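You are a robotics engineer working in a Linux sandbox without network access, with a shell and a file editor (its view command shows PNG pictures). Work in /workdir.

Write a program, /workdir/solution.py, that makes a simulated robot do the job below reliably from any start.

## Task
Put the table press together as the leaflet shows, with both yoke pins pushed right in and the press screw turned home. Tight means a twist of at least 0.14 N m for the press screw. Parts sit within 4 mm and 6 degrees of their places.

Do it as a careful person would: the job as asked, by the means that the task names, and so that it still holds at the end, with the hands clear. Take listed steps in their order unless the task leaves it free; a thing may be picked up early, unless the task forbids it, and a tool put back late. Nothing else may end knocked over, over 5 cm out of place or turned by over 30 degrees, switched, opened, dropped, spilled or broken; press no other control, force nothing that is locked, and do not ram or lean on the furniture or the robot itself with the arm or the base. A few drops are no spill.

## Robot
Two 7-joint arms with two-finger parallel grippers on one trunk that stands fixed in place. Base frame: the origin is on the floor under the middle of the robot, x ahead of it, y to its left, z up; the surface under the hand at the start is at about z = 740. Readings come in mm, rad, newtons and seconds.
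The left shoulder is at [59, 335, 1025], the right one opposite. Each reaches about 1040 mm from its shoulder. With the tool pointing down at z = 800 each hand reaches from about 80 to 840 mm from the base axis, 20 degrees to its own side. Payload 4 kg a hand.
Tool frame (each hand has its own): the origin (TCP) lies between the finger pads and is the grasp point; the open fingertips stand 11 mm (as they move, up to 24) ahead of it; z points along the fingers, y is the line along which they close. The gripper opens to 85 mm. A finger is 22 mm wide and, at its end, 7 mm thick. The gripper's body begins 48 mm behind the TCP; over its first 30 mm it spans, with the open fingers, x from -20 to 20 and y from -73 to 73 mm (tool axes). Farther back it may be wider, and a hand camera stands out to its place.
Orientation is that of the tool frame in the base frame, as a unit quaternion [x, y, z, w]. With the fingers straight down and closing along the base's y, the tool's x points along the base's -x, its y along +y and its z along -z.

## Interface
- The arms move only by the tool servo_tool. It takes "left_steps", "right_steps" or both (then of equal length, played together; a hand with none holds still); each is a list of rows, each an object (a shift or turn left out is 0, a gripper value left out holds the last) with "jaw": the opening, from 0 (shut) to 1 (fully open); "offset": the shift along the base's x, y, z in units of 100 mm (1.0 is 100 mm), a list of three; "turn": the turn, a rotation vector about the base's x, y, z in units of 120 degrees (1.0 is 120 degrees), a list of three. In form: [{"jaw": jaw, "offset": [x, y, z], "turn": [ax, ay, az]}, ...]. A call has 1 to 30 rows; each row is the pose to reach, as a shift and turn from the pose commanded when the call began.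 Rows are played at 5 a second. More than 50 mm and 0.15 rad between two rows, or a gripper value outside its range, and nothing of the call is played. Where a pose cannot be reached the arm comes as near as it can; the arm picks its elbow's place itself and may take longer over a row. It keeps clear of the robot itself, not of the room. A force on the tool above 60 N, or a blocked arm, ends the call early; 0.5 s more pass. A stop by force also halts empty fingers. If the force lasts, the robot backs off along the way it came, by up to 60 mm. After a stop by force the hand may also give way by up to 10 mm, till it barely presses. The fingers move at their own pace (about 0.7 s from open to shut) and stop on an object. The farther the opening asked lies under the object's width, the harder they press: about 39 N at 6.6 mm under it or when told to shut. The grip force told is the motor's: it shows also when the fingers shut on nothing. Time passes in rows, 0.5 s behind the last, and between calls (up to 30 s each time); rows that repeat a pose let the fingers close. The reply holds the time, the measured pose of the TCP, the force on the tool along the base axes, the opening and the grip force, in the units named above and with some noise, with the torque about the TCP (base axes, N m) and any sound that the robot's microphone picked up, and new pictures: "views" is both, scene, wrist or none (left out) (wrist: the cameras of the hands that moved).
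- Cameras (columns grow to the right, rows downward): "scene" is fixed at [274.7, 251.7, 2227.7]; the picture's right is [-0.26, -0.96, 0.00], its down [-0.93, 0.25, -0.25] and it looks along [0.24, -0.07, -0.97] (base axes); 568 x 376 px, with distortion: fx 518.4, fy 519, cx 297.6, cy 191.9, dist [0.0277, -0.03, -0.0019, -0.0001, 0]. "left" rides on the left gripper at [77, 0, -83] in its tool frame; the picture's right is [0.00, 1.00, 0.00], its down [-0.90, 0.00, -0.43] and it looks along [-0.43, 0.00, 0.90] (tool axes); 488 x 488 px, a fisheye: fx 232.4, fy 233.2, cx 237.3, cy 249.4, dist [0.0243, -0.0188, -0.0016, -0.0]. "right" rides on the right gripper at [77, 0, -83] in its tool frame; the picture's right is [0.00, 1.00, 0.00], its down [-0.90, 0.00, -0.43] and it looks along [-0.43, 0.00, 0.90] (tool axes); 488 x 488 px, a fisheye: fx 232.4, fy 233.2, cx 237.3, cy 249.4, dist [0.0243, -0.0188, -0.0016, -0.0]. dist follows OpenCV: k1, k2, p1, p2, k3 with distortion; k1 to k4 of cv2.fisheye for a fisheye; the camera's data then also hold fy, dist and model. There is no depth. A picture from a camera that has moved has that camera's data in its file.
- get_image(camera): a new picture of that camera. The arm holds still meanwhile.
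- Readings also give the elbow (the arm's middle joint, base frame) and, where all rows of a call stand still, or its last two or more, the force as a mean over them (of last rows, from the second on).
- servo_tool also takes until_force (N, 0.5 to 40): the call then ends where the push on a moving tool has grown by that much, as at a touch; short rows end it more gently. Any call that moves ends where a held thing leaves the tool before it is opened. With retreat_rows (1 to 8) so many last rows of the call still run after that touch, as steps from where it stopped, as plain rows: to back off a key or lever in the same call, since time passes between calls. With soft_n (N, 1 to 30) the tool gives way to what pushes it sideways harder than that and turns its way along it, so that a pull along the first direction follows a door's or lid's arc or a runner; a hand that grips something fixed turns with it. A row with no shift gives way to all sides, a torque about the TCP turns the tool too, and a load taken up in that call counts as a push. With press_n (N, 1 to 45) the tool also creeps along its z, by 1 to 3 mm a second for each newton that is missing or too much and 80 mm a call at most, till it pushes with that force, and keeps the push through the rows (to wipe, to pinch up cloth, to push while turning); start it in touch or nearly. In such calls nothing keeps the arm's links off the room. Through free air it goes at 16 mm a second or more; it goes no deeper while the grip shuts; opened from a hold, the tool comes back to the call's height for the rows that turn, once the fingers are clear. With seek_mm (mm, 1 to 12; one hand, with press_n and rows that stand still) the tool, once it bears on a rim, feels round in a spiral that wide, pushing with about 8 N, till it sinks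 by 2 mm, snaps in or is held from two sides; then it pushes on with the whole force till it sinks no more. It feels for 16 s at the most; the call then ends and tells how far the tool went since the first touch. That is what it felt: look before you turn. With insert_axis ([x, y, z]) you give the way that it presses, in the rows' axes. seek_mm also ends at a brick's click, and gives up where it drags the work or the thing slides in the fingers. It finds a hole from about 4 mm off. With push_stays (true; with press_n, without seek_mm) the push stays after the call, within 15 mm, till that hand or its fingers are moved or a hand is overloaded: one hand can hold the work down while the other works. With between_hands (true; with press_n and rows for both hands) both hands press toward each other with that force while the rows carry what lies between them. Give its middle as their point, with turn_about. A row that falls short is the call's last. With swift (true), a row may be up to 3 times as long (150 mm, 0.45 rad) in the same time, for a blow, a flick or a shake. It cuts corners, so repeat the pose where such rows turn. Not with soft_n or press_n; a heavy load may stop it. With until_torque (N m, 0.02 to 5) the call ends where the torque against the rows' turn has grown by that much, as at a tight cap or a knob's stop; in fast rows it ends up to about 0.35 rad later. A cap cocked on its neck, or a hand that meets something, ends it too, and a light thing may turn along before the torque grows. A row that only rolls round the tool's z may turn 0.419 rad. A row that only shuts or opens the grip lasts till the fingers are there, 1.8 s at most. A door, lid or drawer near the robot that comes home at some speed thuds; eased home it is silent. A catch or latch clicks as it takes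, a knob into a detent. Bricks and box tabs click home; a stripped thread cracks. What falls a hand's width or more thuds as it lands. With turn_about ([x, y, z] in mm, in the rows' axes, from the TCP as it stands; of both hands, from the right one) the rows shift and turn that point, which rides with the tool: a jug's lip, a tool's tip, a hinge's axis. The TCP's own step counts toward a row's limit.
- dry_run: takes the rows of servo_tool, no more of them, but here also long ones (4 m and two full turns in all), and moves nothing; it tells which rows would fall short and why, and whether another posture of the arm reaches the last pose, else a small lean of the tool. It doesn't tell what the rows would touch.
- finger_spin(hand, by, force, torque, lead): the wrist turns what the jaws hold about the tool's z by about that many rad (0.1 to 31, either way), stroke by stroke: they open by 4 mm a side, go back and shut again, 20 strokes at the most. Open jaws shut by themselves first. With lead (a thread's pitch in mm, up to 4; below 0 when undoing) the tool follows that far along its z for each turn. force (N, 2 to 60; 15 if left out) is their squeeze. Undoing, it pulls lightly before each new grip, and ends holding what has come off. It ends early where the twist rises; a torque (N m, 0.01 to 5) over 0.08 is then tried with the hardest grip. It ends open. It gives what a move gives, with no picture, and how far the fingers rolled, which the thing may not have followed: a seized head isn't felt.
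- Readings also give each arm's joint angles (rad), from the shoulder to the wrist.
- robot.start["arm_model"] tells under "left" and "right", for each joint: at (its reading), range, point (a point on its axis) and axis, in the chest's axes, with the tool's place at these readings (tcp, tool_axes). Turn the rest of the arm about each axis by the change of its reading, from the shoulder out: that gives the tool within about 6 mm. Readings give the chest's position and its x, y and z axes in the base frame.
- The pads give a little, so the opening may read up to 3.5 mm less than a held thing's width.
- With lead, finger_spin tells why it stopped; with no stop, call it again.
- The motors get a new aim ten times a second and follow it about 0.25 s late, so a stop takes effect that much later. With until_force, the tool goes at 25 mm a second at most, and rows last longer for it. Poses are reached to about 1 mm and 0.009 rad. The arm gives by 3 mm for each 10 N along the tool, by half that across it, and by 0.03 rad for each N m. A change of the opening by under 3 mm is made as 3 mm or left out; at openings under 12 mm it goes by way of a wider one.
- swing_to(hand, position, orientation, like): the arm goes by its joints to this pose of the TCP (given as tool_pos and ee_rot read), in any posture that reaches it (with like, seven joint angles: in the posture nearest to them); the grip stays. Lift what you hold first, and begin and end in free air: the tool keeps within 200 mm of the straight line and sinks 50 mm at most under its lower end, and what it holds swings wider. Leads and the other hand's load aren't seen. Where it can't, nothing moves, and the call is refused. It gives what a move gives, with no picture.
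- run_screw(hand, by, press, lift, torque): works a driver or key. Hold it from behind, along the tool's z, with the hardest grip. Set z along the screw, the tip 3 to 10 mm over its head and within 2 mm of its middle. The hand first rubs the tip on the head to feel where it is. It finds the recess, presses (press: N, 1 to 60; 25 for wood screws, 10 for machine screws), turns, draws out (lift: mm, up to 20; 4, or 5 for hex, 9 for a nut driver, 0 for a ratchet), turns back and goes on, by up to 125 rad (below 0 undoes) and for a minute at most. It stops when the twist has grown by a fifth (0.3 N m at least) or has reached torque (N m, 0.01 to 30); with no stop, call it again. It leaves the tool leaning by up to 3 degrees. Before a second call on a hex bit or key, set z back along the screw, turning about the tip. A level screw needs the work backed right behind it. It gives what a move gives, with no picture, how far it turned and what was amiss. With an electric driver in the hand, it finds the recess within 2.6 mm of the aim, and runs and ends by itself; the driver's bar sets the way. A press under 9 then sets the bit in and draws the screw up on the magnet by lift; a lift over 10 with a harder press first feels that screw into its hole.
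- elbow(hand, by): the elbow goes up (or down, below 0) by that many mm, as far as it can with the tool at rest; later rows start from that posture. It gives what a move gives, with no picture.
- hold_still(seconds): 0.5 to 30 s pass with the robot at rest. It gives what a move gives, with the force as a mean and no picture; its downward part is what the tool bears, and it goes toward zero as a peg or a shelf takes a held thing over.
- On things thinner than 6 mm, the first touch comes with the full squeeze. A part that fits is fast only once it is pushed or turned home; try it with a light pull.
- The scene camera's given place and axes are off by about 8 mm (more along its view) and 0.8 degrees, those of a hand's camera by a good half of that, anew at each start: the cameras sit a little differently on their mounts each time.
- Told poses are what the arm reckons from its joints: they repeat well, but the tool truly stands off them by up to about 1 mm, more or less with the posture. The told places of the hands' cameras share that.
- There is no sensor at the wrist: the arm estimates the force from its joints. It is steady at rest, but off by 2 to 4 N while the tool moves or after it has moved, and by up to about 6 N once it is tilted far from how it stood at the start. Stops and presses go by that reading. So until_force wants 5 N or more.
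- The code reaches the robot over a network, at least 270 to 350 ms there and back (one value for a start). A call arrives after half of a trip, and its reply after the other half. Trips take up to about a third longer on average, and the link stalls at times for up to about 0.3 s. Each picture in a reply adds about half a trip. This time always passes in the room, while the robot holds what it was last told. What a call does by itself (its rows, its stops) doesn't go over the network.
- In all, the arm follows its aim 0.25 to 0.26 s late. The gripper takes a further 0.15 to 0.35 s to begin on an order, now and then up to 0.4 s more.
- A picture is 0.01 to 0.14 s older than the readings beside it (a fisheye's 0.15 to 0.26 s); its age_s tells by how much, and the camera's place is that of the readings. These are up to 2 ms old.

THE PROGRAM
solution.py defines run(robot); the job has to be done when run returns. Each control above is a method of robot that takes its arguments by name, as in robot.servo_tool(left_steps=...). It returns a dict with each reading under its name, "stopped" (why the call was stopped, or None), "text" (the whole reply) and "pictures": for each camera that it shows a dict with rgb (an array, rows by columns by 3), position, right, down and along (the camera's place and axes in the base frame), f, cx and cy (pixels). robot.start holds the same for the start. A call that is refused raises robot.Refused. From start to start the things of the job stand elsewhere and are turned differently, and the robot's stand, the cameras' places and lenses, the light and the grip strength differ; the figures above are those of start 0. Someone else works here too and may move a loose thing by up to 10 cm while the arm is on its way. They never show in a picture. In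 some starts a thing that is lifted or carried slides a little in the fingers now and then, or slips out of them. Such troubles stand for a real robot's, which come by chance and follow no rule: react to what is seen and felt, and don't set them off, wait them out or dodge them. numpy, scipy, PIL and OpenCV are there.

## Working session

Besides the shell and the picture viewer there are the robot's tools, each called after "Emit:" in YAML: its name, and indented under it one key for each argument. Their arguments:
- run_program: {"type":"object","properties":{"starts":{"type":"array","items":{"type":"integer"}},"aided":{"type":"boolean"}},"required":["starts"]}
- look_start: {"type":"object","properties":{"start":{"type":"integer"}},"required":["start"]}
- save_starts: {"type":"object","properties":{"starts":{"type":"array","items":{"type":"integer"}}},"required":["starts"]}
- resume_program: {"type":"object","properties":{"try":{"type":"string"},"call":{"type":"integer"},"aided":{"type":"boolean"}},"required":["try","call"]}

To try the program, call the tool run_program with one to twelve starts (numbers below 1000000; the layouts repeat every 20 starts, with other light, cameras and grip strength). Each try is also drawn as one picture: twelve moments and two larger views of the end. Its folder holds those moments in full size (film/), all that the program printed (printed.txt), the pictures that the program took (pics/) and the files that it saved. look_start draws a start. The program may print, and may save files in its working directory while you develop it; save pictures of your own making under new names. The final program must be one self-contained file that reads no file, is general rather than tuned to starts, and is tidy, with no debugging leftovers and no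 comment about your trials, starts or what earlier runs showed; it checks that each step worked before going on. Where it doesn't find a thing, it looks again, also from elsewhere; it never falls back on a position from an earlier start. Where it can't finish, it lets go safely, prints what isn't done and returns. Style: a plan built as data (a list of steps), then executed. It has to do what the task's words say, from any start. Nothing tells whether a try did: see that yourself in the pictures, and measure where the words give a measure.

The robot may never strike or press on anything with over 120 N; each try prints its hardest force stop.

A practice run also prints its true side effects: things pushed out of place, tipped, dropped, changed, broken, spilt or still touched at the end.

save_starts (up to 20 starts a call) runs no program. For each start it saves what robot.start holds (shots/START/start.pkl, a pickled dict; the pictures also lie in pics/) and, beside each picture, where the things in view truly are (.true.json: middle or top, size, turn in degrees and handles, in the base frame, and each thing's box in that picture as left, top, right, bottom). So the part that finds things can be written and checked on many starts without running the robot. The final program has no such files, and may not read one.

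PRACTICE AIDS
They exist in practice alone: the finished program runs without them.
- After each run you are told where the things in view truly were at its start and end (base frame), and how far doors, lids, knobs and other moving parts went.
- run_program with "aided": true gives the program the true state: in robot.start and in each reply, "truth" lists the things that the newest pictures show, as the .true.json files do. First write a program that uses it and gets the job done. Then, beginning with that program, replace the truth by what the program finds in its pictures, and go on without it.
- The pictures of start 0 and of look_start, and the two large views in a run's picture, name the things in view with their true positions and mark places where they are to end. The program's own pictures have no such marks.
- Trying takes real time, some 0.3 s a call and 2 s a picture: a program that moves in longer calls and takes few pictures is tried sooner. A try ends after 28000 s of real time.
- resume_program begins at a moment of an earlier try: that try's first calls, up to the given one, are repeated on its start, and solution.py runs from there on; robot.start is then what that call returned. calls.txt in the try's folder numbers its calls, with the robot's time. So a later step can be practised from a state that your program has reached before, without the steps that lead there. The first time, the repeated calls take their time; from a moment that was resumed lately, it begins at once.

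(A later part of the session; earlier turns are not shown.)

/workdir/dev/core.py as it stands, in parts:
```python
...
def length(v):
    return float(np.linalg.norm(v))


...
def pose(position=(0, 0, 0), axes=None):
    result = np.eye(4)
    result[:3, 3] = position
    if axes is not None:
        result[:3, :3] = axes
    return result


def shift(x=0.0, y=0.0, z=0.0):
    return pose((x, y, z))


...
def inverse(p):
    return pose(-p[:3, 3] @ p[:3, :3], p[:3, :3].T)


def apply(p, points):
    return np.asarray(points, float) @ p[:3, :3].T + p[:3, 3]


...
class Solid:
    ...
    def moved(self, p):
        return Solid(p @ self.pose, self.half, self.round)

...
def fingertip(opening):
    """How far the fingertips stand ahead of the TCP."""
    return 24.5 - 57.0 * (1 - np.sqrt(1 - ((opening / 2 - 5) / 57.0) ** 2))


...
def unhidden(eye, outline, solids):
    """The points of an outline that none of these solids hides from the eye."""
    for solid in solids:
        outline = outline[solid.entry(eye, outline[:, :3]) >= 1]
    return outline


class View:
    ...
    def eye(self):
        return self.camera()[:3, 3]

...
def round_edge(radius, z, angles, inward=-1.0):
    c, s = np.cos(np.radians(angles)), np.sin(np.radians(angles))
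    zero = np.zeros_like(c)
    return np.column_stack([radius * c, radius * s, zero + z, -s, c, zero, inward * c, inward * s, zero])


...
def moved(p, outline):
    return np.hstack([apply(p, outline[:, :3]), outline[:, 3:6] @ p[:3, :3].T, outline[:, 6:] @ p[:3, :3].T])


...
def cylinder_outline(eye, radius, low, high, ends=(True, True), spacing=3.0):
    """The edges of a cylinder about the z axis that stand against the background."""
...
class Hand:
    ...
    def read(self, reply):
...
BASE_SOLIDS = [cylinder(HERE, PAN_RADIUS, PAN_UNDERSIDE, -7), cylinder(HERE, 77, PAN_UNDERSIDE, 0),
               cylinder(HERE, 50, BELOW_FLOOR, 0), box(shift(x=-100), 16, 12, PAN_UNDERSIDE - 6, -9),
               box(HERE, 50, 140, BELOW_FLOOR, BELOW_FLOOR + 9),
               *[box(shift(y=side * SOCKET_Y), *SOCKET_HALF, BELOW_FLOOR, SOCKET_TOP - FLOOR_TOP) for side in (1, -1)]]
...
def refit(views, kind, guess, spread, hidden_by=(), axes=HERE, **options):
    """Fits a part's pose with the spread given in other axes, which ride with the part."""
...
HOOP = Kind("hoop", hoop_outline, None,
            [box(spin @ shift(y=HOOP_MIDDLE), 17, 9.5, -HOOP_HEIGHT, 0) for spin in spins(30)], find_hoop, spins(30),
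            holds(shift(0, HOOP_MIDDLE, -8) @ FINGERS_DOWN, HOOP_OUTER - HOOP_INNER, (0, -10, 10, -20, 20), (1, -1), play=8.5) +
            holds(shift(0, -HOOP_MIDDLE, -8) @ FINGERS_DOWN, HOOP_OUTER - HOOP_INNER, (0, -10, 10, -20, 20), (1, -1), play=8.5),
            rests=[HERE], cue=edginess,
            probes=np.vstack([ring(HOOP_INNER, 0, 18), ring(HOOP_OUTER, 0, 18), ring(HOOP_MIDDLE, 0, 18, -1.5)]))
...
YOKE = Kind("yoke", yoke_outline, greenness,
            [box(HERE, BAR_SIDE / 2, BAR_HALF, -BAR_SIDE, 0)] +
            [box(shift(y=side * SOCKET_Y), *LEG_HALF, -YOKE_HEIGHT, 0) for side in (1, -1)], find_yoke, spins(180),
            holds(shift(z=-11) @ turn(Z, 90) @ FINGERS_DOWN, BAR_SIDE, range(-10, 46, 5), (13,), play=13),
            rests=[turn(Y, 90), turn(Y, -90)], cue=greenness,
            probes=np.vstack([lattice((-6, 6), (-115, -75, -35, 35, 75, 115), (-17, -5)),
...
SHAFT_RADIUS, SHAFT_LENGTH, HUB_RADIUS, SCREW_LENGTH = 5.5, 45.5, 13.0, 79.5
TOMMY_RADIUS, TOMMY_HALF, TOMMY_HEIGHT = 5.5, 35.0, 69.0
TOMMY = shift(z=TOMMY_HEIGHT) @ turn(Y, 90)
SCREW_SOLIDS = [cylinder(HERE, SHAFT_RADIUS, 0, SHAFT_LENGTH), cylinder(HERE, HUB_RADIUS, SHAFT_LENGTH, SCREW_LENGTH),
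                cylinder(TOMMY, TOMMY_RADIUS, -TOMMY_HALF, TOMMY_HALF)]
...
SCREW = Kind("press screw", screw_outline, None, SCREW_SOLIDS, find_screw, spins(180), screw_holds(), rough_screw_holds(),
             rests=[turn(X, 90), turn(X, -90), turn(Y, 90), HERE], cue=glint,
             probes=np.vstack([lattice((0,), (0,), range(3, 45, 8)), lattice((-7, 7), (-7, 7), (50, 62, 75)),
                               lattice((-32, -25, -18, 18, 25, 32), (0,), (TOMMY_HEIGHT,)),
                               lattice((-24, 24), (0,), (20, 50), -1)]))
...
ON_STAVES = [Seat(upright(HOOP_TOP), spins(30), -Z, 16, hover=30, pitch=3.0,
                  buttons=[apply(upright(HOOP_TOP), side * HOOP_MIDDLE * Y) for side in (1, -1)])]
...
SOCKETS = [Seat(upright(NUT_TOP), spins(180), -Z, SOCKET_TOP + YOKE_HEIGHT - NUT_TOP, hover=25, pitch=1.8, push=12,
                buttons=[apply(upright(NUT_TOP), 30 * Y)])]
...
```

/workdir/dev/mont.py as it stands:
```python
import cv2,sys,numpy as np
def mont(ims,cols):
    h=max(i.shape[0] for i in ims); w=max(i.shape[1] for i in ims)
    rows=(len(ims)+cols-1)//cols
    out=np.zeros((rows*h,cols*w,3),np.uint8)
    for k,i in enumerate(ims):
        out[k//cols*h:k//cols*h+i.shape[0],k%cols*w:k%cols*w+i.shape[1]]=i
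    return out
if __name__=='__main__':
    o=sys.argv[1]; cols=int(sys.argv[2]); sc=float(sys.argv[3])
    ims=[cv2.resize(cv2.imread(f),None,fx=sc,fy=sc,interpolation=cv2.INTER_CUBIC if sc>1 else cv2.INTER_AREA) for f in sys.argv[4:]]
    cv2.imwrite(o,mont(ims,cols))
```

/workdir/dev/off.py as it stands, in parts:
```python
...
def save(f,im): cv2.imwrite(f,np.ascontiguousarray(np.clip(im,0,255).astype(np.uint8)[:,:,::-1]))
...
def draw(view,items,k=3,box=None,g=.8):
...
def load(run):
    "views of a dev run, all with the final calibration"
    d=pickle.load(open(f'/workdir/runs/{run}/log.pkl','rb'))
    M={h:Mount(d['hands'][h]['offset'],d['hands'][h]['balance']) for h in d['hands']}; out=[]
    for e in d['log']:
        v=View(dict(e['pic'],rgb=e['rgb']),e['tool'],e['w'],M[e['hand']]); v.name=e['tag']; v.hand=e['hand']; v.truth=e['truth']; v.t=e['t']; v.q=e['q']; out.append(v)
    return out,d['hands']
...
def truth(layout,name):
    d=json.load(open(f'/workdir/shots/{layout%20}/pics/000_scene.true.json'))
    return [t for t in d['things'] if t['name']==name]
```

View /workdir/v/a.png

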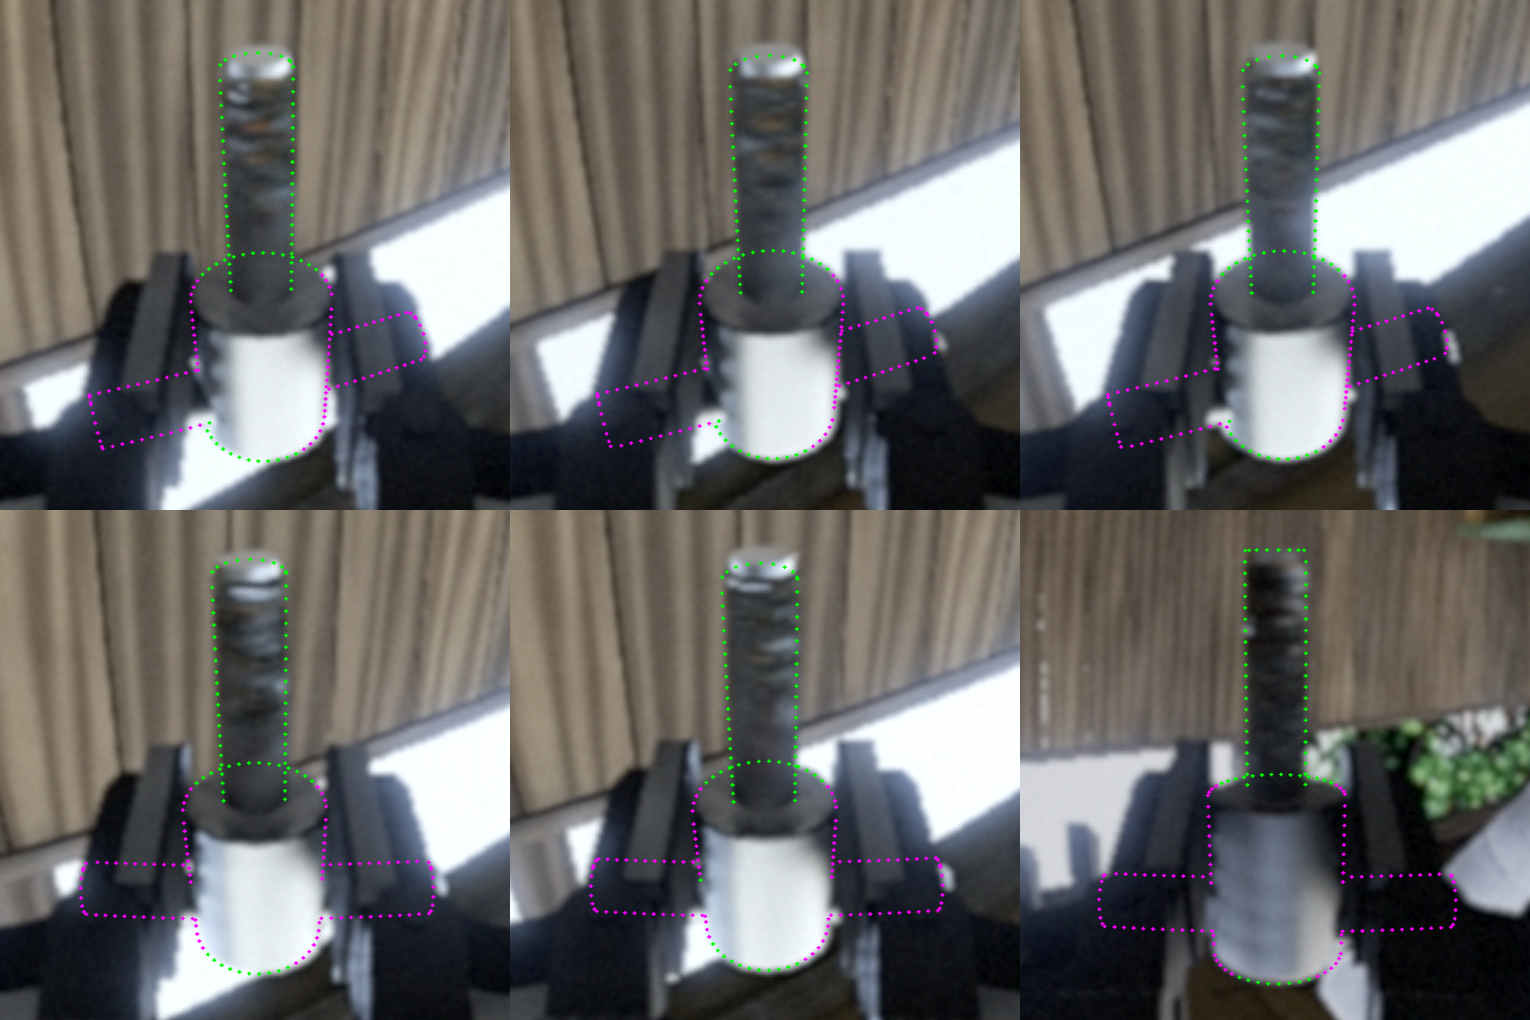

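```bash
cd /workdir; cat > /tmp/a.py <<'E'
import sys; sys.path.insert(0,'/workdir/dev')
from off import *
for s in (65,66,67,68,69,70,72,73,75):
    vs,H=load(f'022_start{s}')
    d=pickle.load(open(f'runs/022_start{s}/log.pkl','rb'))
    base=d['end']['base']
    ids=[i for i,v in enumerate(vs) if v.name=='around screw']
    home=base@SOCKETS[0].home
    sub=[vs[i] for i in ids]
    axes=home@shift(z=-160)
    hid=[x.moved(base) for x in BASE_SOLIDS]+[x.moved(base@ON_STAVES[0].home) for x in HOOP.solids]
    f=refit(sub,YOKE,home,(0.5,0.7,0.5,0.2,3,0.5),hid,axes,reaches=(6,4,2.5,1.5))
    print(s,ids,round(f.share,2),f.count,f.pose[:3,3]-home[:3,3])
E
OMP_NUM_THREADS=1 python3 /tmp/a.py; sed -n '/STEP stand the yoke/,$p' runs/022_start75/trace.txt | cut -c1-150 | grep -v "None$" | head -90
```

```text
65 [51, 52, 53, 54] 0.47 21 [-1.91 -0.2   0.01]
66 [65, 66, 67, 68] 0.71 10 [ 1.65  0.28 -0.01]
67 [51, 52, 53, 54] 0.17 9 [-8.63  0.65 -0.23]
68 [52, 53, 54, 55] 0.35 7 [ 1.98  0.32 -0.01]
69 [51, 52, 53, 54] 0.74 17 [-4.57 -0.3  -0.09]
70 [61, 62, 63, 64] 0.87 13 [-2.04 -0.14 -0.01]
72 [54, 55, 56, 57] 0.96 24 [-2.69 -0.23 -0.02]
73 [56, 57, 58, 59] 0.82 28 [ 0.28 -0.21 -0.  ]
75 [56, 57, 58, 59] 0.0 0 [0. 0. 0.]
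STEP stand the yoke in its sockets 736 call 333
JOB yoke right cost 30 2 w 22.0 take [ 616. -350.  922.] yaw 178 lean [ 5. -0.] put [541. 118. 947.] yaw -90 lean [0. 5.]
  pre #45 0.93 112 [ 0.2 -0.9  0. ] [0.  0.  0.2]
  at [-0.15  0.37  0.47] [0.5 0.2 1.1]
  hover [-0.1  0.8 -4.1] 41.8 22.0 [ 0.59  0.92 -0.46  0.61  0.31  1.59  0.7 ]
  held #46 0.89 62 [-0.7  1.9 -3.8] [ 0.1 -0.2 -0.7]
  peck [0. 0.] 8.1 then 31.8/31.6 [0.2 0.4 1.8] [-0.47  0.56 -0.16]
  press -1.3 [-0.8 -1.5  4.1]
STEP push pin 1 right in 786 call 353
JOB pin left cost 117 12 w 16.0 take [ 504. -221.  782.] yaw 32 lean [ 5. -9.] put [506. 245. 809.] yaw -0 lean [ -0. -20.]
  pre #47 0.58 52 [ 0.  -0.5 -1.4] [1.3 0.  0. ]
  at [0.33 0.27 0.21] [ 1.3 -1.5  0.4]
   STOP servo_tool stopped in row 2 (left hand): the held thing left the tool; the commanded pose is now the measured one
     pin 0.85 0.64 [ 503. -179.] 31
     pin 0.84 0.6 [ 526. -216.] 32
     pin 0.42 0.53 [ 469. -200.] -147
     pin 0.4 0.53 [ 496. -236.] -147
  found pin [ 503. -179.  758.] [0.86 0.52 0.  ]
  found pin [ 526. -216.  758.] [0.85 0.52 0.  ]
TROUBLE push pin 1 right in the fingers missed the pin: they stood 0.0 mm apart
STEP push pin 1 right in 838 call 371
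JOB pin left cost 117 12 w 16.0 take [ 505. -224.  782.] yaw 32 lean [ 5. -9.] put [506. 245. 809.] yaw -0 lean [ -0. -20.]
  pre #52 0.86 77 [ 0.  -1.   1.1] [0.2 0.  0. ]
  at [ 0.13 -0.1   1.08] [ 0.5 -0.9  0.5]
  hover [ 1.8 -0.6  2.2] 41.7 15.6 [ 0.33  0.65  0.54  2.03 -0.95  0.85 -2.26]
  held #53 0.67 38 [-1.5 -0.2  2.6] [ 0.1 -1.4  0. ]
  peck [0. 0.] 8.6 then 33.0/32.0 [-5.  -0.4  3.1] [0.36 0.41 0.97]
  press 0.9 [-10.2  -0.1   4.6]
STEP push pin 2 right in 901 call 393
JOB pin left cost 62 12 w 16.0 take [ 484. -191.  782.] yaw 31 lean [0. 0.] put [506.  -8. 807.] yaw -0 lean [ 0. 30.]
  pre #54 0.68 62 [ 0.  -1.2  0.3] [2.3 0.  0. ]
  at [-0.33 -0.01  0.32] [ 0.6 -2.1  0.7]
  hover [ 0.5 -2.6  0. ] 42.0 14.8 [ 0.71  1.09 -0.44  1.07  0.65  1.56  1.94]
  held #55 0.55 30 [-1.9  0.3  2.4] [-0.3 -2.2 -0. ]
  peck [0. 0.] 7.9 then 32.9/32.0 [-7.6 -0.7  1.8] [-0.53 -0.63  0.6 ]
  press 0.5 [-9.4 -3.3  2.1]
STEP look closely at the press screw 954 call 413
     block 0.54 [ 663. -201.] 0.15 [663. -81.] 0.20 [ 664. -291.] 0.13 [ 722. -291.] 0.01 [908. -16.] 0.01 [908. -77.]
  found block [ 663. -201.  740.] [0. 0. 1.]
     screw 0.43/0.56 [ 825. -182.  753.] 0.23/0.33 [ 740. -287.  742.]U 0.21/0.32 [ 680. -238.  753.]
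  found press screw [ 825. -182.  753.] [-0.61  0.79 -0.  ]
STEP put the press screw into the nut 980 call 422
JOB press screw right cost 142 44 w 26.0 take [ 792. -139.  768.] yaw -52 lean [ 18. -24.] put [527. 127. 980.] yaw 150 lean [ 52. -30.]
  pre #60 0.56 56 [0.8 0.  1.4] [ 0.   0.3 -0. ]
  at [ 0.   -0.01  0.6 ] [-0.1 -0.2  0.9]
  hover [ 0.4 -1.4 -1.6] 41.9 26.0 [ 1.48  1.    0.76  0.96  0.44  1.32 -1.65]
  held #61 0.63 62 [-0.1  1.1 -1.6] [ 1.8 -0.3 -0.2]
  peck [0. 0.] 3.5
  peck [-0.65 -1.13] 3.9
  peck [ 0.65 -1.13] 3.4
  peck [1.3 0. ] 3.6
  peck [0.65 1.13] 3.6
  peck [-0.65  1.13] 3.4
  peck [-1.3  0. ] 3.5
  hover [ 0.2 -0.9  0. ] 41.7 26.0 [ 1.49  1.02  0.77  0.97  0.47  1.32 -1.67]
  held #62 0.72 71 [ 0.1  1.  -2.2] [ 0.8 -0.2 -0.2]
  peck [0. 0.] 3.4
  peck [-0.65 -1.13] 4.1
  peck [ 0.65 -1.13] 3.5
  peck [1.3 0. ] 3.8
  peck [0.65 1.13] 3.6
  peck [-0.65  1.13] 3.6
  peck [-1.3  0. ] 3.6
  peck [-1.95 -1.13] 3.8
  peck [ 0.   -2.25] 3.8
  peck [ 1.95 -1.13] 3.5
  peck [1.95 1.13] 3.6
  peck [0.   2.25] 3.8
  peck [-1.95  1.13] 3.6
  peck [-1.3  -2.25] 9.5 then 28.3/22.0 [-0.2 -1.3 -0.2] [-0.19  1.97 -6.32]
  press 0.1 [ 0.8 -1.1  7.7]
STEP turn the press screw home 1162 call 506
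  stroke 25.6 [541. 120. 985.] yaw -141 lean [0. 0.] now -0.13 [-0.3 -1.8  1.6] -1.038 stopped in row 5 (le
    tighten free
  stroke 25.6 [541. 120. 985.] yaw 161 lean [ 0. -0.] now -0.11 [ 0.3 -2.2  1.6] -0.129 stopped in row 3 (le
    tighten free
  stroke 25.6 [541. 120. 985.] yaw -79 lean [-0.  0.] now -0.05 [ 0.2 -0.1  1.4] -2.018 stopped in row 4 (le
    tighten free
  stroke 25.6 [540. 120. 984.] yaw 138 lean [ 0. -0.] now 0.01 [ 0.6 -1.8 -0.3] 0.239 stopped in row 3 (le
    tighten free
  stroke 25.6 [540. 120. 984.] yaw -126 lean [-0. -0.] now -0.06 [ 0.7 -1.2  0.2] -1.267 stopped in row 6 (le
    tighten free
  stroke 25.6 [540. 120. 984.] yaw -180 lean [0. 0.] now 0.04 [ 0.  -1.5  0.2] -0.424 stopped in row 3 (le
    tighten free
  stroke 25.6 [541. 120. 985.] yaw -142 lean [-0.  0.] now -0.02 [ 0.4 -0.9  0.3] -1.014 stopped in row 3 (le
    tighten free
  stroke 25.6 [540. 120. 984.] yaw 155 lean [ 0. -0.] now 0.05 [-0.7 -1.6  0.9] -0.03 stopped in row 4 (le
    tighten free
  stroke 25.6 [541. 120. 985.] yaw -81 lean [-0.  0.] now 0.11 [-0.7 -0.6  1.2] -1.974 stopped in row 4 (le
    tighten free
```

```bash
cd /workdir; sed -n '/STEP look closely/,$p' runs/022_start66/trace.txt | grep peck | awk '{printf "%s ", $NF}'; echo; ls runs/022_start66/film; grep -n "press\b\|peck" runs/022_start66/trace.txt | grep -A40 -m1 "^$(grep -n 'STEP stand the yoke' runs/022_start66/trace.txt | cut -d: -f1 | head -1 | cut -c1-2)" | head -5;  sed -n '/STEP stand the yoke/,/STEP look closely/p' runs/022_start66/trace.txt | cut -c1-160
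```

```text
-0.2 -0.2 -0.1 -0.3 -0.1 -0.1 -0.2 0.4 0.7 0.4 0.5 0.5 0.6 0.6 1.5 1.3 1.2 0.7 0.9 1.4 1.2 0.9 0.9 1.1 0.9 1.6 1.8 1.6 1.6 1.4 -0.2 -0.3 -0.1 -0.2 -0.2 -0.2 -0.4 -0.4 -0.2 -0.0 -0.3 -0.4 -0.7 -0.4 -0.0 1.0 1.2 1.2 0.6 0.8 0.8 0.9 0.9 1.3 1.0 0.8 0.7 1.1 1.3 1.6 0.7 0.8 0.8 0.9 1.0 1.4 0.5 0.8 0.7 1.0 1.4 0.5 0.1 0.4 0.1 0.2 0.3 0.7 0.7 0.5 -0.0 -0.1 0.3 0.3 0.5 0.1 -0.0 0.2 0.2 0.5 -3.58] 
00_0s.png
01_62s.png
02_153s.png
03_252s.png
04_396s.png
05_611s.png
06_953s.png
07_1177s.png
08_1454s.png
09_1787s.png
10_2319s.png
11_2790s.png
176:  peck [0. 0.] 8.3 then 31.7/31.6 [-1.2 -1.9  2.4] [-0.1  -0.44 -0.11]
177:  press -0.0 [ 0.3 -1.6  6.1]
184:  peck [0. 0.] 8.6 then 32.7/32.0 [-5.2 -2.6  2. ] [-0.08  0.    0.72]
185:  press -0.0 [-7.7 -1.5  2.1]
203:  peck [0. 0.] 7.5 then 32.9/32.0 [-8.3 -0.9  0.7] [-0.76  0.74  0.72]
STEP stand the yoke in its sockets 790 call 338
JOB yoke right cost 39 4 w 22.0 take [ 528. -255.  922.] yaw -164 lean [14.  4.] put [490. 218. 947.] yaw -90 lean [ 0. 15.]
  pre #50 0.98 91 [-0.3 -0.3  0. ] [-0.   0.  -0.1]
  at [ 0.03  0.01 -0.06] [-0.6 -0.5  0.2]
  hover [ 0.  -1.  -4.8] 35.5 22.0 [ 0.66  0.92 -0.57  0.68  0.31  1.4   0.57]
  held #51 0.93 63 [ 0.2 -1.   0.2] [0.  0.  0.1]
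  peck [0. 0.] 8.3 then 31.7/31.6 [-1.2 -1.9  2.4] [-0.1  -0.44 -0.11]
  press -0.0 [ 0.3 -1.6  6.1]
STEP push pin 1 right in 839 call 358
JOB pin right cost 56 12 w 16.0 take [450. -85. 782.] yaw -20 lean [0. 0.] put [455.  97. 809.] yaw -0 lean [ 0. 20.]
  pre #52 0.58 53 [ 0.  -0.1 -1.1] [-0.  0.  0.]
  at [0.03 0.07 0.62] [ 0.5 -0.6  0.3]
  hover [-0.9 -1.   0.9] 35.8 15.1 [ 0.27  0.88 -0.8   1.74  0.69  0.53  1.8 ]
  held #53 0.49 28 [-1.3 -0.4  2.6] [ 0.3 -1.8  0.1]
  peck [0. 0.] 8.6 then 32.7/32.0 [-5.2 -2.6  2. ] [-0.08  0.    0.72]
  press -0.0 [-7.7 -1.5  2.1]
STEP push pin 2 right in 882 call 377
JOB pin left cost 102 12 w 16.0 take [ 434. -126.  782.] yaw -19 lean [0. 0.] put [455. 345. 809.] yaw -1 lean [ -0. -20.]
  pre #54 0.62 56 [ 0.  -0.1 -1.3] [0.2 0.  0. ]
  at [-0.43 -0.48  0.02] [-1.1 -0.2  0.3]
   STOP servo_tool stopped in row 4 (left hand): the held thing left the tool; the commanded pose is now the measured one
   SOUND heard: thud
TROUBLE push pin 2 right in the pin slipped out of the left hand
SLIP pin [418. 110. 941.] yaw 170 lean [ -0. -10.] from [ 449.57 -131.07  758.  ]
STEP push pin 2 right in 917 call 388
     stray pin 0.74/285 [395.  86. 748.] 0.74/285 [395.  86. 748.] 0.74/286 [395.  86. 748.]
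     stray pin 0.73/278 [395.  86. 747.] 0.73/278 [395.  86. 747.] 0.72/277 [395.  86. 747.]
  stray found pin [395.  86. 747.] [ 0.79 -0.62  0.  ]
JOB pin left cost 128 6 w 16.0 take [381.  97. 768.] yaw -38 lean [-0. -0.] put [455. 344. 806.] yaw -1 lean [ -0. -20.]
  pre #63 0.58 56 [ 0.1  0.2 -0.2] [-0.7  0.3 -0. ]
  at [0.86 0.11 0.95] [-0.6 -0.3 -0.8]
  hover [-1.3 -1.1  0.2] 35.8 15.5 [ 0.17  0.67  0.73  2.14 -0.96  0.95 -1.89]
  held #64 0.81 46 [-1.   0.2  2.2] [-0.3 -1.  -0. ]
  peck [0. 0.] 7.5 then 32.9/32.0 [-8.3 -0.9  0.7] [-0.76  0.74  0.72]
  press 1.2 [-12.5   0.2   4.2]
STEP look closely at the press screw 1024 call 424
```

```bash
cd /workdir; cat > /tmp/a.py <<'E'
import sys; sys.path.insert(0,'/workdir/dev')
from off import *
import os
cases=[]
for d in sorted(glob.glob('runs/02[0-2]_*')):
    if not os.path.exists(d+'/log.pkl'): continue
    try: vs,H=load(d.split('/')[-1])
    except Exception as e: continue
    for i,v in enumerate(vs):
        if v.name=='held press screw' and 'held' in v.truth and vs[i-1].name!='held press screw':
            g,f=v.truth['held']; cases.append((d[5:],i,v,g,f))
pickle.dump(cases,open('/tmp/heldscrew.pkl','wb'))
ims=[]
for d,i,v,g,f in cases:
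    print(d,i,v.hand,g[:3,3],g[:3,2],(inverse(g)@f)[:3,3])
    ims.append(draw(v,[(v.tool@g,screw_outline)],k=2,box=180))
save('v/a.png',mont(ims,5))
E
OMP_NUM_THREADS=1 python3 /tmp/a.py
```

```text
020_start46 72 right [46.25  0.   20.65] [-1.  0.  0.] [-0.43  2.35 -0.85]
020_start48 78 right [42.78  0.   30.79] [-0.94  0.   -0.34] [ 0.34 -0.56  2.08]
020_start55 88 right [-39.79   0.    38.61] [ 0.87  0.   -0.5 ] [ 0.09 -2.51  0.22]
020_start58 79 left [45.1   0.   22.61] [-0.98  0.   -0.17] [-0.23 -1.58  1.04]
020_start60 72 right [-22.7    0.    72.79] [ 0.34  0.   -0.94] [ 0.1  -0.1  -0.49]
022_start65 56 right [-0.09  0.   77.39] [-0.  0. -1.] [ 0.58 -0.13  0.49]
022_start66 70 left [46.2   0.   20.87] [-1.  0.  0.] [-0.91  2.84  0.3 ]
022_start66 78 left [45.08  0.   18.41] [-1.  0.  0.] [-0.15  2.34  0.66]
022_start66 86 right [43.3   0.   34.08] [-0.94  0.   -0.34] [-0.18 -0.78 -0.04]
022_start67 56 left [43.55  0.   34.12] [-0.94  0.   -0.34] [-0.41  0.36 -0.26]
022_start68 57 right [43.75  0.   34.  ] [-0.94  0.   -0.34] [ 0.78 -0.8   1.66]
022_start69 56 right [-46.15   0.    14.65] [1. 0. 0.] [-0.44 -3.01 -1.69]
022_start70 66 right [-45.25   0.    15.13] [1. 0. 0.] [-0.27 -2.09 -1.53]
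022_start72 64 right [-44.66   0.    22.82] [ 0.98  0.   -0.17] [ 0.39  2.03 -2.44]
022_start75 61 right [-40.11   0.    41.77] [ 0.87  0.   -0.5 ] [-0.09  1.15 -1.63]
```

View /workdir/v/a.png

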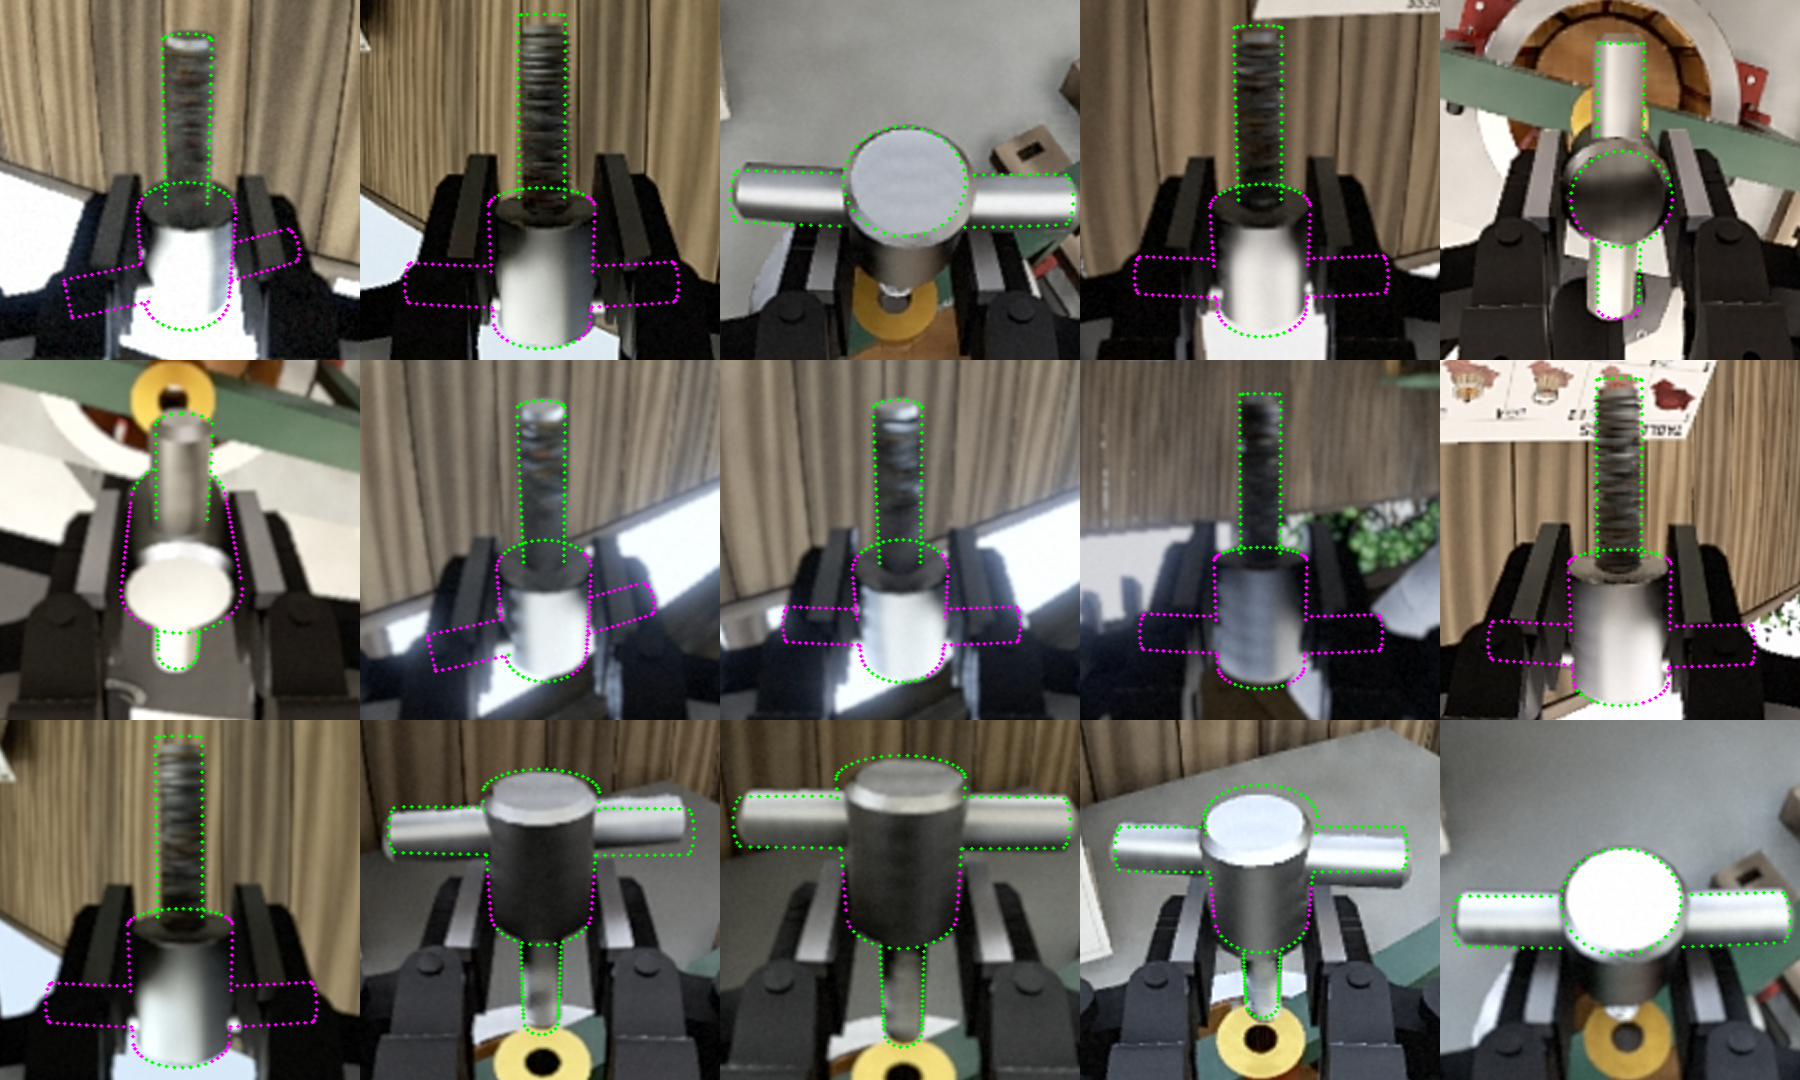

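```bash
cd /workdir; cat > /tmp/a.py <<'E'
import sys; sys.path.insert(0,'/workdir/dev')
from off import *
cases=pickle.load(open('/tmp/heldscrew.pkl','rb'))
def make(ch=1.5,tipch=1.0,R=5.5,L=79.5,tip=0.0,shaftw=2.0):
    def outline(eye):
        _, hub, tommy = SCREW_SOLIDS
        arms = moved(TOMMY, cylinder_outline(apply(inverse(TOMMY), eye), TOMMY_RADIUS, -TOMMY_HALF, TOMMY_HALF, spacing=2.0))
        arms = unhidden(eye, arms, [hub])
        if eye[2] > SCREW_LENGTH + length(eye[:2]):
            return np.vstack([arms, round_edge(HUB_RADIUS - 1.5, L, np.arange(0, 360, 9))])
        shaft = cylinder_outline(eye, R, tip+tipch, SHAFT_LENGTH, (True, False), shaftw)
        head = cylinder_outline(eye, HUB_RADIUS, SHAFT_LENGTH, L-ch, spacing=2.0)
        return np.vstack([arms, unhidden(eye, shaft, [hub, tommy]), unhidden(eye, head, [tommy])])
    return outline
for name,o,sw in (('old',make(0,0),2),('old tight',make(0,0),.2),('ch',make(1.2,0),.2),('ch tip',make(1.2,.7),.2),('ch tip R',make(1.2,.7,5.7),.2),('ch tip R free',make(1.2,.7,5.7),2),('ch tip free',make(1.2,.7,5.5),2),('ch tip free 5.3',make(1.2,.7,5.3),2)):
    K=replace(SCREW,outline=o); out=[]
    for d,i,v,g,f in cases:
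        pads=shift(z=fingertip(26)-12)
        fit=refit([v],K,g,(2,.3,1.5,.3,sw,.4),[],pads,carried=True,reaches=(7,4,2.5,1.5))
        e=(inverse(g)@fit.pose)[:3,3]; out.append((*e,fit.share))
    out=np.array(out); print(name); print(' y',out[:,1].round(1),'rms',out[:,1].std().round(2)); print(' z',out[:,2].round(1)); print(' s',out[:,3].round(2),out[:,3].mean().round(3))
E
OMP_NUM_THREADS=1 python3 /tmp/a.py
```

```text
old
 y [ 2.3 -0.6 -1.8 -1.6 -0.1 -0.1  2.8  2.3 -0.8  0.4 -0.8 -3.  -2.1  2.   1.1] rms 1.74
 z [-0.9  2.1  0.2  1.  -0.3  0.5  0.3  0.7 -0.  -0.3  1.7 -1.7 -1.5 -2.4 -1.6]
 s [0.47 0.66 0.51 0.63 0.56 0.48 0.53 0.48 0.7  0.74 0.64 0.37 0.47 0.48 0.63] 0.556
old tight
 y [ 0.2 -2.4 -0.9 -2.6 -0.1 -0.3 -1.7  0.1 -2.5 -0.3 -2.5 -2.4 -1.7  0.9 -1.3] rms 1.15
 z [ 0.6  2.  -2.3  0.9 -0.4  1.5  0.2 -0.3 -0.1 -0.3  1.7 -1.9 -1.7 -2.3 -1.6]
 s [0.34 0.62 0.59 0.56 0.54 0.52 0.58 0.53 0.64 0.73 0.65 0.42 0.5  0.45 0.62] 0.552
ch
 y [-0.2 -1.1 -0.9 -2.4 -0.1 -0.1 -1.3  0.9 -0.9  0.8 -1.4 -1.4 -0.5  0.9 -1.3] rms 0.92
 z [ 0.7  2.  -2.3  0.9 -0.4  0.7  0.1 -0.5 -0.4  0.1  1.7 -0.4 -0.1 -1.5 -1.6]
 s [0.36 0.62 0.59 0.69 0.54 0.49 0.61 0.49 0.69 0.75 0.59 0.47 0.45 0.46 0.62] 0.563
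ch tip
 y [ 0.3 -0.3 -0.9 -1.6 -0.1 -0.1 -0.6  1.3 -0.5  0.6 -0.4 -1.3 -0.4  1.2 -1.3] rms 0.83
 z [ 0.1  1.5 -2.3  0.3 -0.4  0.7 -0.7 -1.2 -0.6  0.1  1.2 -0.4 -0.1 -1.3 -1.6]
 s [0.35 0.58 0.59 0.65 0.54 0.49 0.6  0.5  0.76 0.78 0.68 0.47 0.52 0.52 0.62] 0.578
ch tip R
 y [ 0.6 -0.3 -0.9 -1.8 -0.1 -0.1 -0.7 -0.3 -0.7 -1.1 -0.4 -1.4 -0.5  1.  -1.3] rms 0.72
 z [ 0.   1.5 -2.3  0.4 -0.4  0.7 -0.6  0.8 -0.5  1.4  1.2 -0.4 -0.1 -1.4 -1.6]
 s [0.55 0.8  0.59 0.63 0.54 0.49 0.67 0.49 0.81 0.84 0.88 0.5  0.57 0.46 0.62] 0.63
ch tip R free
 y [ 2.4  1.  -1.8 -0.3 -0.1 -0.1  2.3  1.  -0.6 -1.4  0.2 -1.7 -0.7  2.5  1.1] rms 1.38
 z [-0.8  1.4  0.2  0.5 -0.3  0.4 -0.4  0.7 -0.5  1.4  1.1 -0.3 -0.1 -1.3 -1.6]
 s [0.64 0.79 0.51 0.69 0.56 0.49 0.64 0.56 0.73 0.86 0.85 0.5  0.63 0.48 0.63] 0.637
ch tip free
 y [ 2.7  1.3 -1.8 -1.3 -0.1 -0.1  2.1  2.1  0.4  0.2  0.8 -1.5 -0.5  2.8  1.1] rms 1.43
 z [-1.   1.5  0.2  0.3 -0.3  0.4 -0.   0.3 -0.5  1.4  1.1 -0.3 -0.  -1.3 -1.6]
 s [0.49 0.7  0.51 0.64 0.56 0.49 0.54 0.53 0.79 0.84 0.77 0.48 0.55 0.47 0.63] 0.6
ch tip free 5.3
 y [ 1.6  0.5 -1.8 -0.5 -0.1 -0.1  2.   2.3  0.9  1.4  0.  -1.3 -0.2  3.1  1.1] rms 1.32
 z [-0.7  1.4  0.2  1.3 -0.3  0.4 -0.2  0.4 -0.5  0.4  1.1 -0.3 -0.  -1.4 -1.6]
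 s [0.36 0.65 0.51 0.69 0.56 0.49 0.54 0.45 0.68 0.67 0.66 0.45 0.43 0.47 0.63] 0.548
```

```bash
cd /workdir; python3 - <<'E'
s=open('/tmp/a.py').read()
i=s.index("for name,o,sw in"); j=s.index("\n",i)
s=s[:i]+"for name,o,sw in [((ch,t,R,sw),make(ch,t,R),sw) for ch,t,R,sw in [(1.2,.7,5.8,.2),(1.2,.7,5.9,.2),(1.2,.7,6,.2),(1.2,1,5.85,.2),(1.5,1,5.85,.2),(1.5,1.3,5.85,.2),(1.5,1,5.85,2),(1.5,1,6,2)]]:"+s[j:]
open('/tmp/a.py','w').write(s)
E
OMP_NUM_THREADS=1 python3 /tmp/a.py
```

```text
(1.2, 0.7, 5.8, 0.2)
 y [ 0.2 -0.4 -0.9 -2.6 -0.1 -0.1 -0.7 -0.4 -0.9 -1.2 -0.6 -1.4 -0.5  0.9 -1.3] rms 0.78
 z [ 0.4  1.5 -2.3  1.2 -0.4  0.7 -0.6  0.9 -0.5  1.4  1.2 -0.4 -0.1 -1.4 -1.6]
 s [0.55 0.79 0.59 0.78 0.54 0.49 0.7  0.51 0.83 0.78 0.85 0.52 0.6  0.5  0.62] 0.643
(1.2, 0.7, 5.9, 0.2)
 y [-0.2 -0.5 -0.9 -2.5 -0.1 -0.1 -0.6  0.6 -1.1 -1.1 -0.9 -1.4 -0.6  0.8 -1.3] rms 0.78
 z [ 0.5  1.5 -2.3  1.  -0.4  0.7 -0.6 -0.9 -0.4  1.4  1.2 -0.4 -0.1 -1.5 -1.6]
 s [0.56 0.75 0.59 0.73 0.54 0.49 0.71 0.55 0.73 0.73 0.81 0.54 0.61 0.52 0.62] 0.632
(1.2, 0.7, 6, 0.2)
 y [-0.8 -0.5 -0.9 -1.9 -0.1 -0.1 -0.7 -1.  -3.7 -1.1 -1.  -1.6 -0.6  0.6 -1.3] rms 0.94
 z [ 0.3  1.5 -2.3  0.4 -0.4  0.7 -0.5  1.1  1.5  1.4  1.2 -0.5 -0.2 -1.6 -1.6]
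 s [0.53 0.74 0.59 0.72 0.54 0.49 0.78 0.57 0.68 0.64 0.73 0.53 0.6  0.51 0.62] 0.62
(1.2, 1, 5.85, 0.2)
 y [-0.  -0.1 -0.9 -2.4 -0.1 -0.1 -0.3 -0.2 -1.7 -0.8 -0.3 -1.4 -0.5  1.  -1.3] rms 0.8
 z [ 0.2  1.2 -2.3  1.  -0.4  0.7 -1.   0.6  0.   1.2  0.9 -0.4 -0.1 -1.4 -1.6]
 s [0.57 0.75 0.59 0.78 0.54 0.49 0.67 0.6  0.71 0.73 0.85 0.55 0.63 0.51 0.62] 0.64
(1.5, 1, 5.85, 0.2)
 y [ 0.1  0.2 -0.9 -2.2 -0.1 -0.2 -0.1 -0.5 -2.2 -0.5 -0.3 -1.1 -0.4  1.2 -1.3] rms 0.85
 z [ 0.3  1.2 -2.3  1.  -0.4  1.1 -1.   0.7  0.7  1.2  0.9  0.   0.1 -0.9 -1.6]
 s [0.58 0.75 0.59 0.78 0.54 0.51 0.67 0.59 0.63 0.67 0.82 0.55 0.6  0.48 0.62] 0.626
(1.5, 1.3, 5.85, 0.2)
 y [-0.1  0.5 -0.9 -2.  -0.1 -0.2 -0.4 -0.5 -2.5 -0.1  0.2 -0.9 -0.3  1.5 -1.3] rms 0.94
 z [-0.1  1.  -2.3  0.8 -0.4  1.1 -0.6  0.6  1.   0.9  0.7  0.1  0.1 -0.8 -1.6]
 s [0.52 0.75 0.59 0.76 0.54 0.51 0.59 0.61 0.7  0.7  0.82 0.56 0.6  0.51 0.62] 0.626
(1.5, 1, 5.85, 2)
 y [ 1.  -0.2 -1.8 -1.2 -0.1 -0.2  1.8  1.1 -1.6 -1.  -1.3 -1.3 -0.6  2.3  1.1] rms 1.26
 z [-0.6  1.3  0.2  1.  -0.3  0.6  0.1  0.5  0.6  1.2  0.9  0.1  0.2 -1.2 -1.6]
 s [0.66 0.76 0.51 0.78 0.56 0.48 0.65 0.6  0.63 0.69 0.8  0.55 0.62 0.5  0.63] 0.628
(1.5, 1, 6, 2)
 y [-0.4 -1.3 -1.8 -2.1 -0.1 -0.2  1.   0.8 -2.8 -0.5 -2.7 -1.5 -0.9  1.9  1.1] rms 1.38
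 z [ 0.1  1.3  0.2  0.3 -0.3  0.6  0.1  0.5  1.3  1.2  1.   0.   0.2 -1.3 -1.6]
 s [0.6  0.69 0.51 0.71 0.56 0.48 0.78 0.59 0.67 0.76 0.82 0.56 0.61 0.5  0.63] 0.632
```

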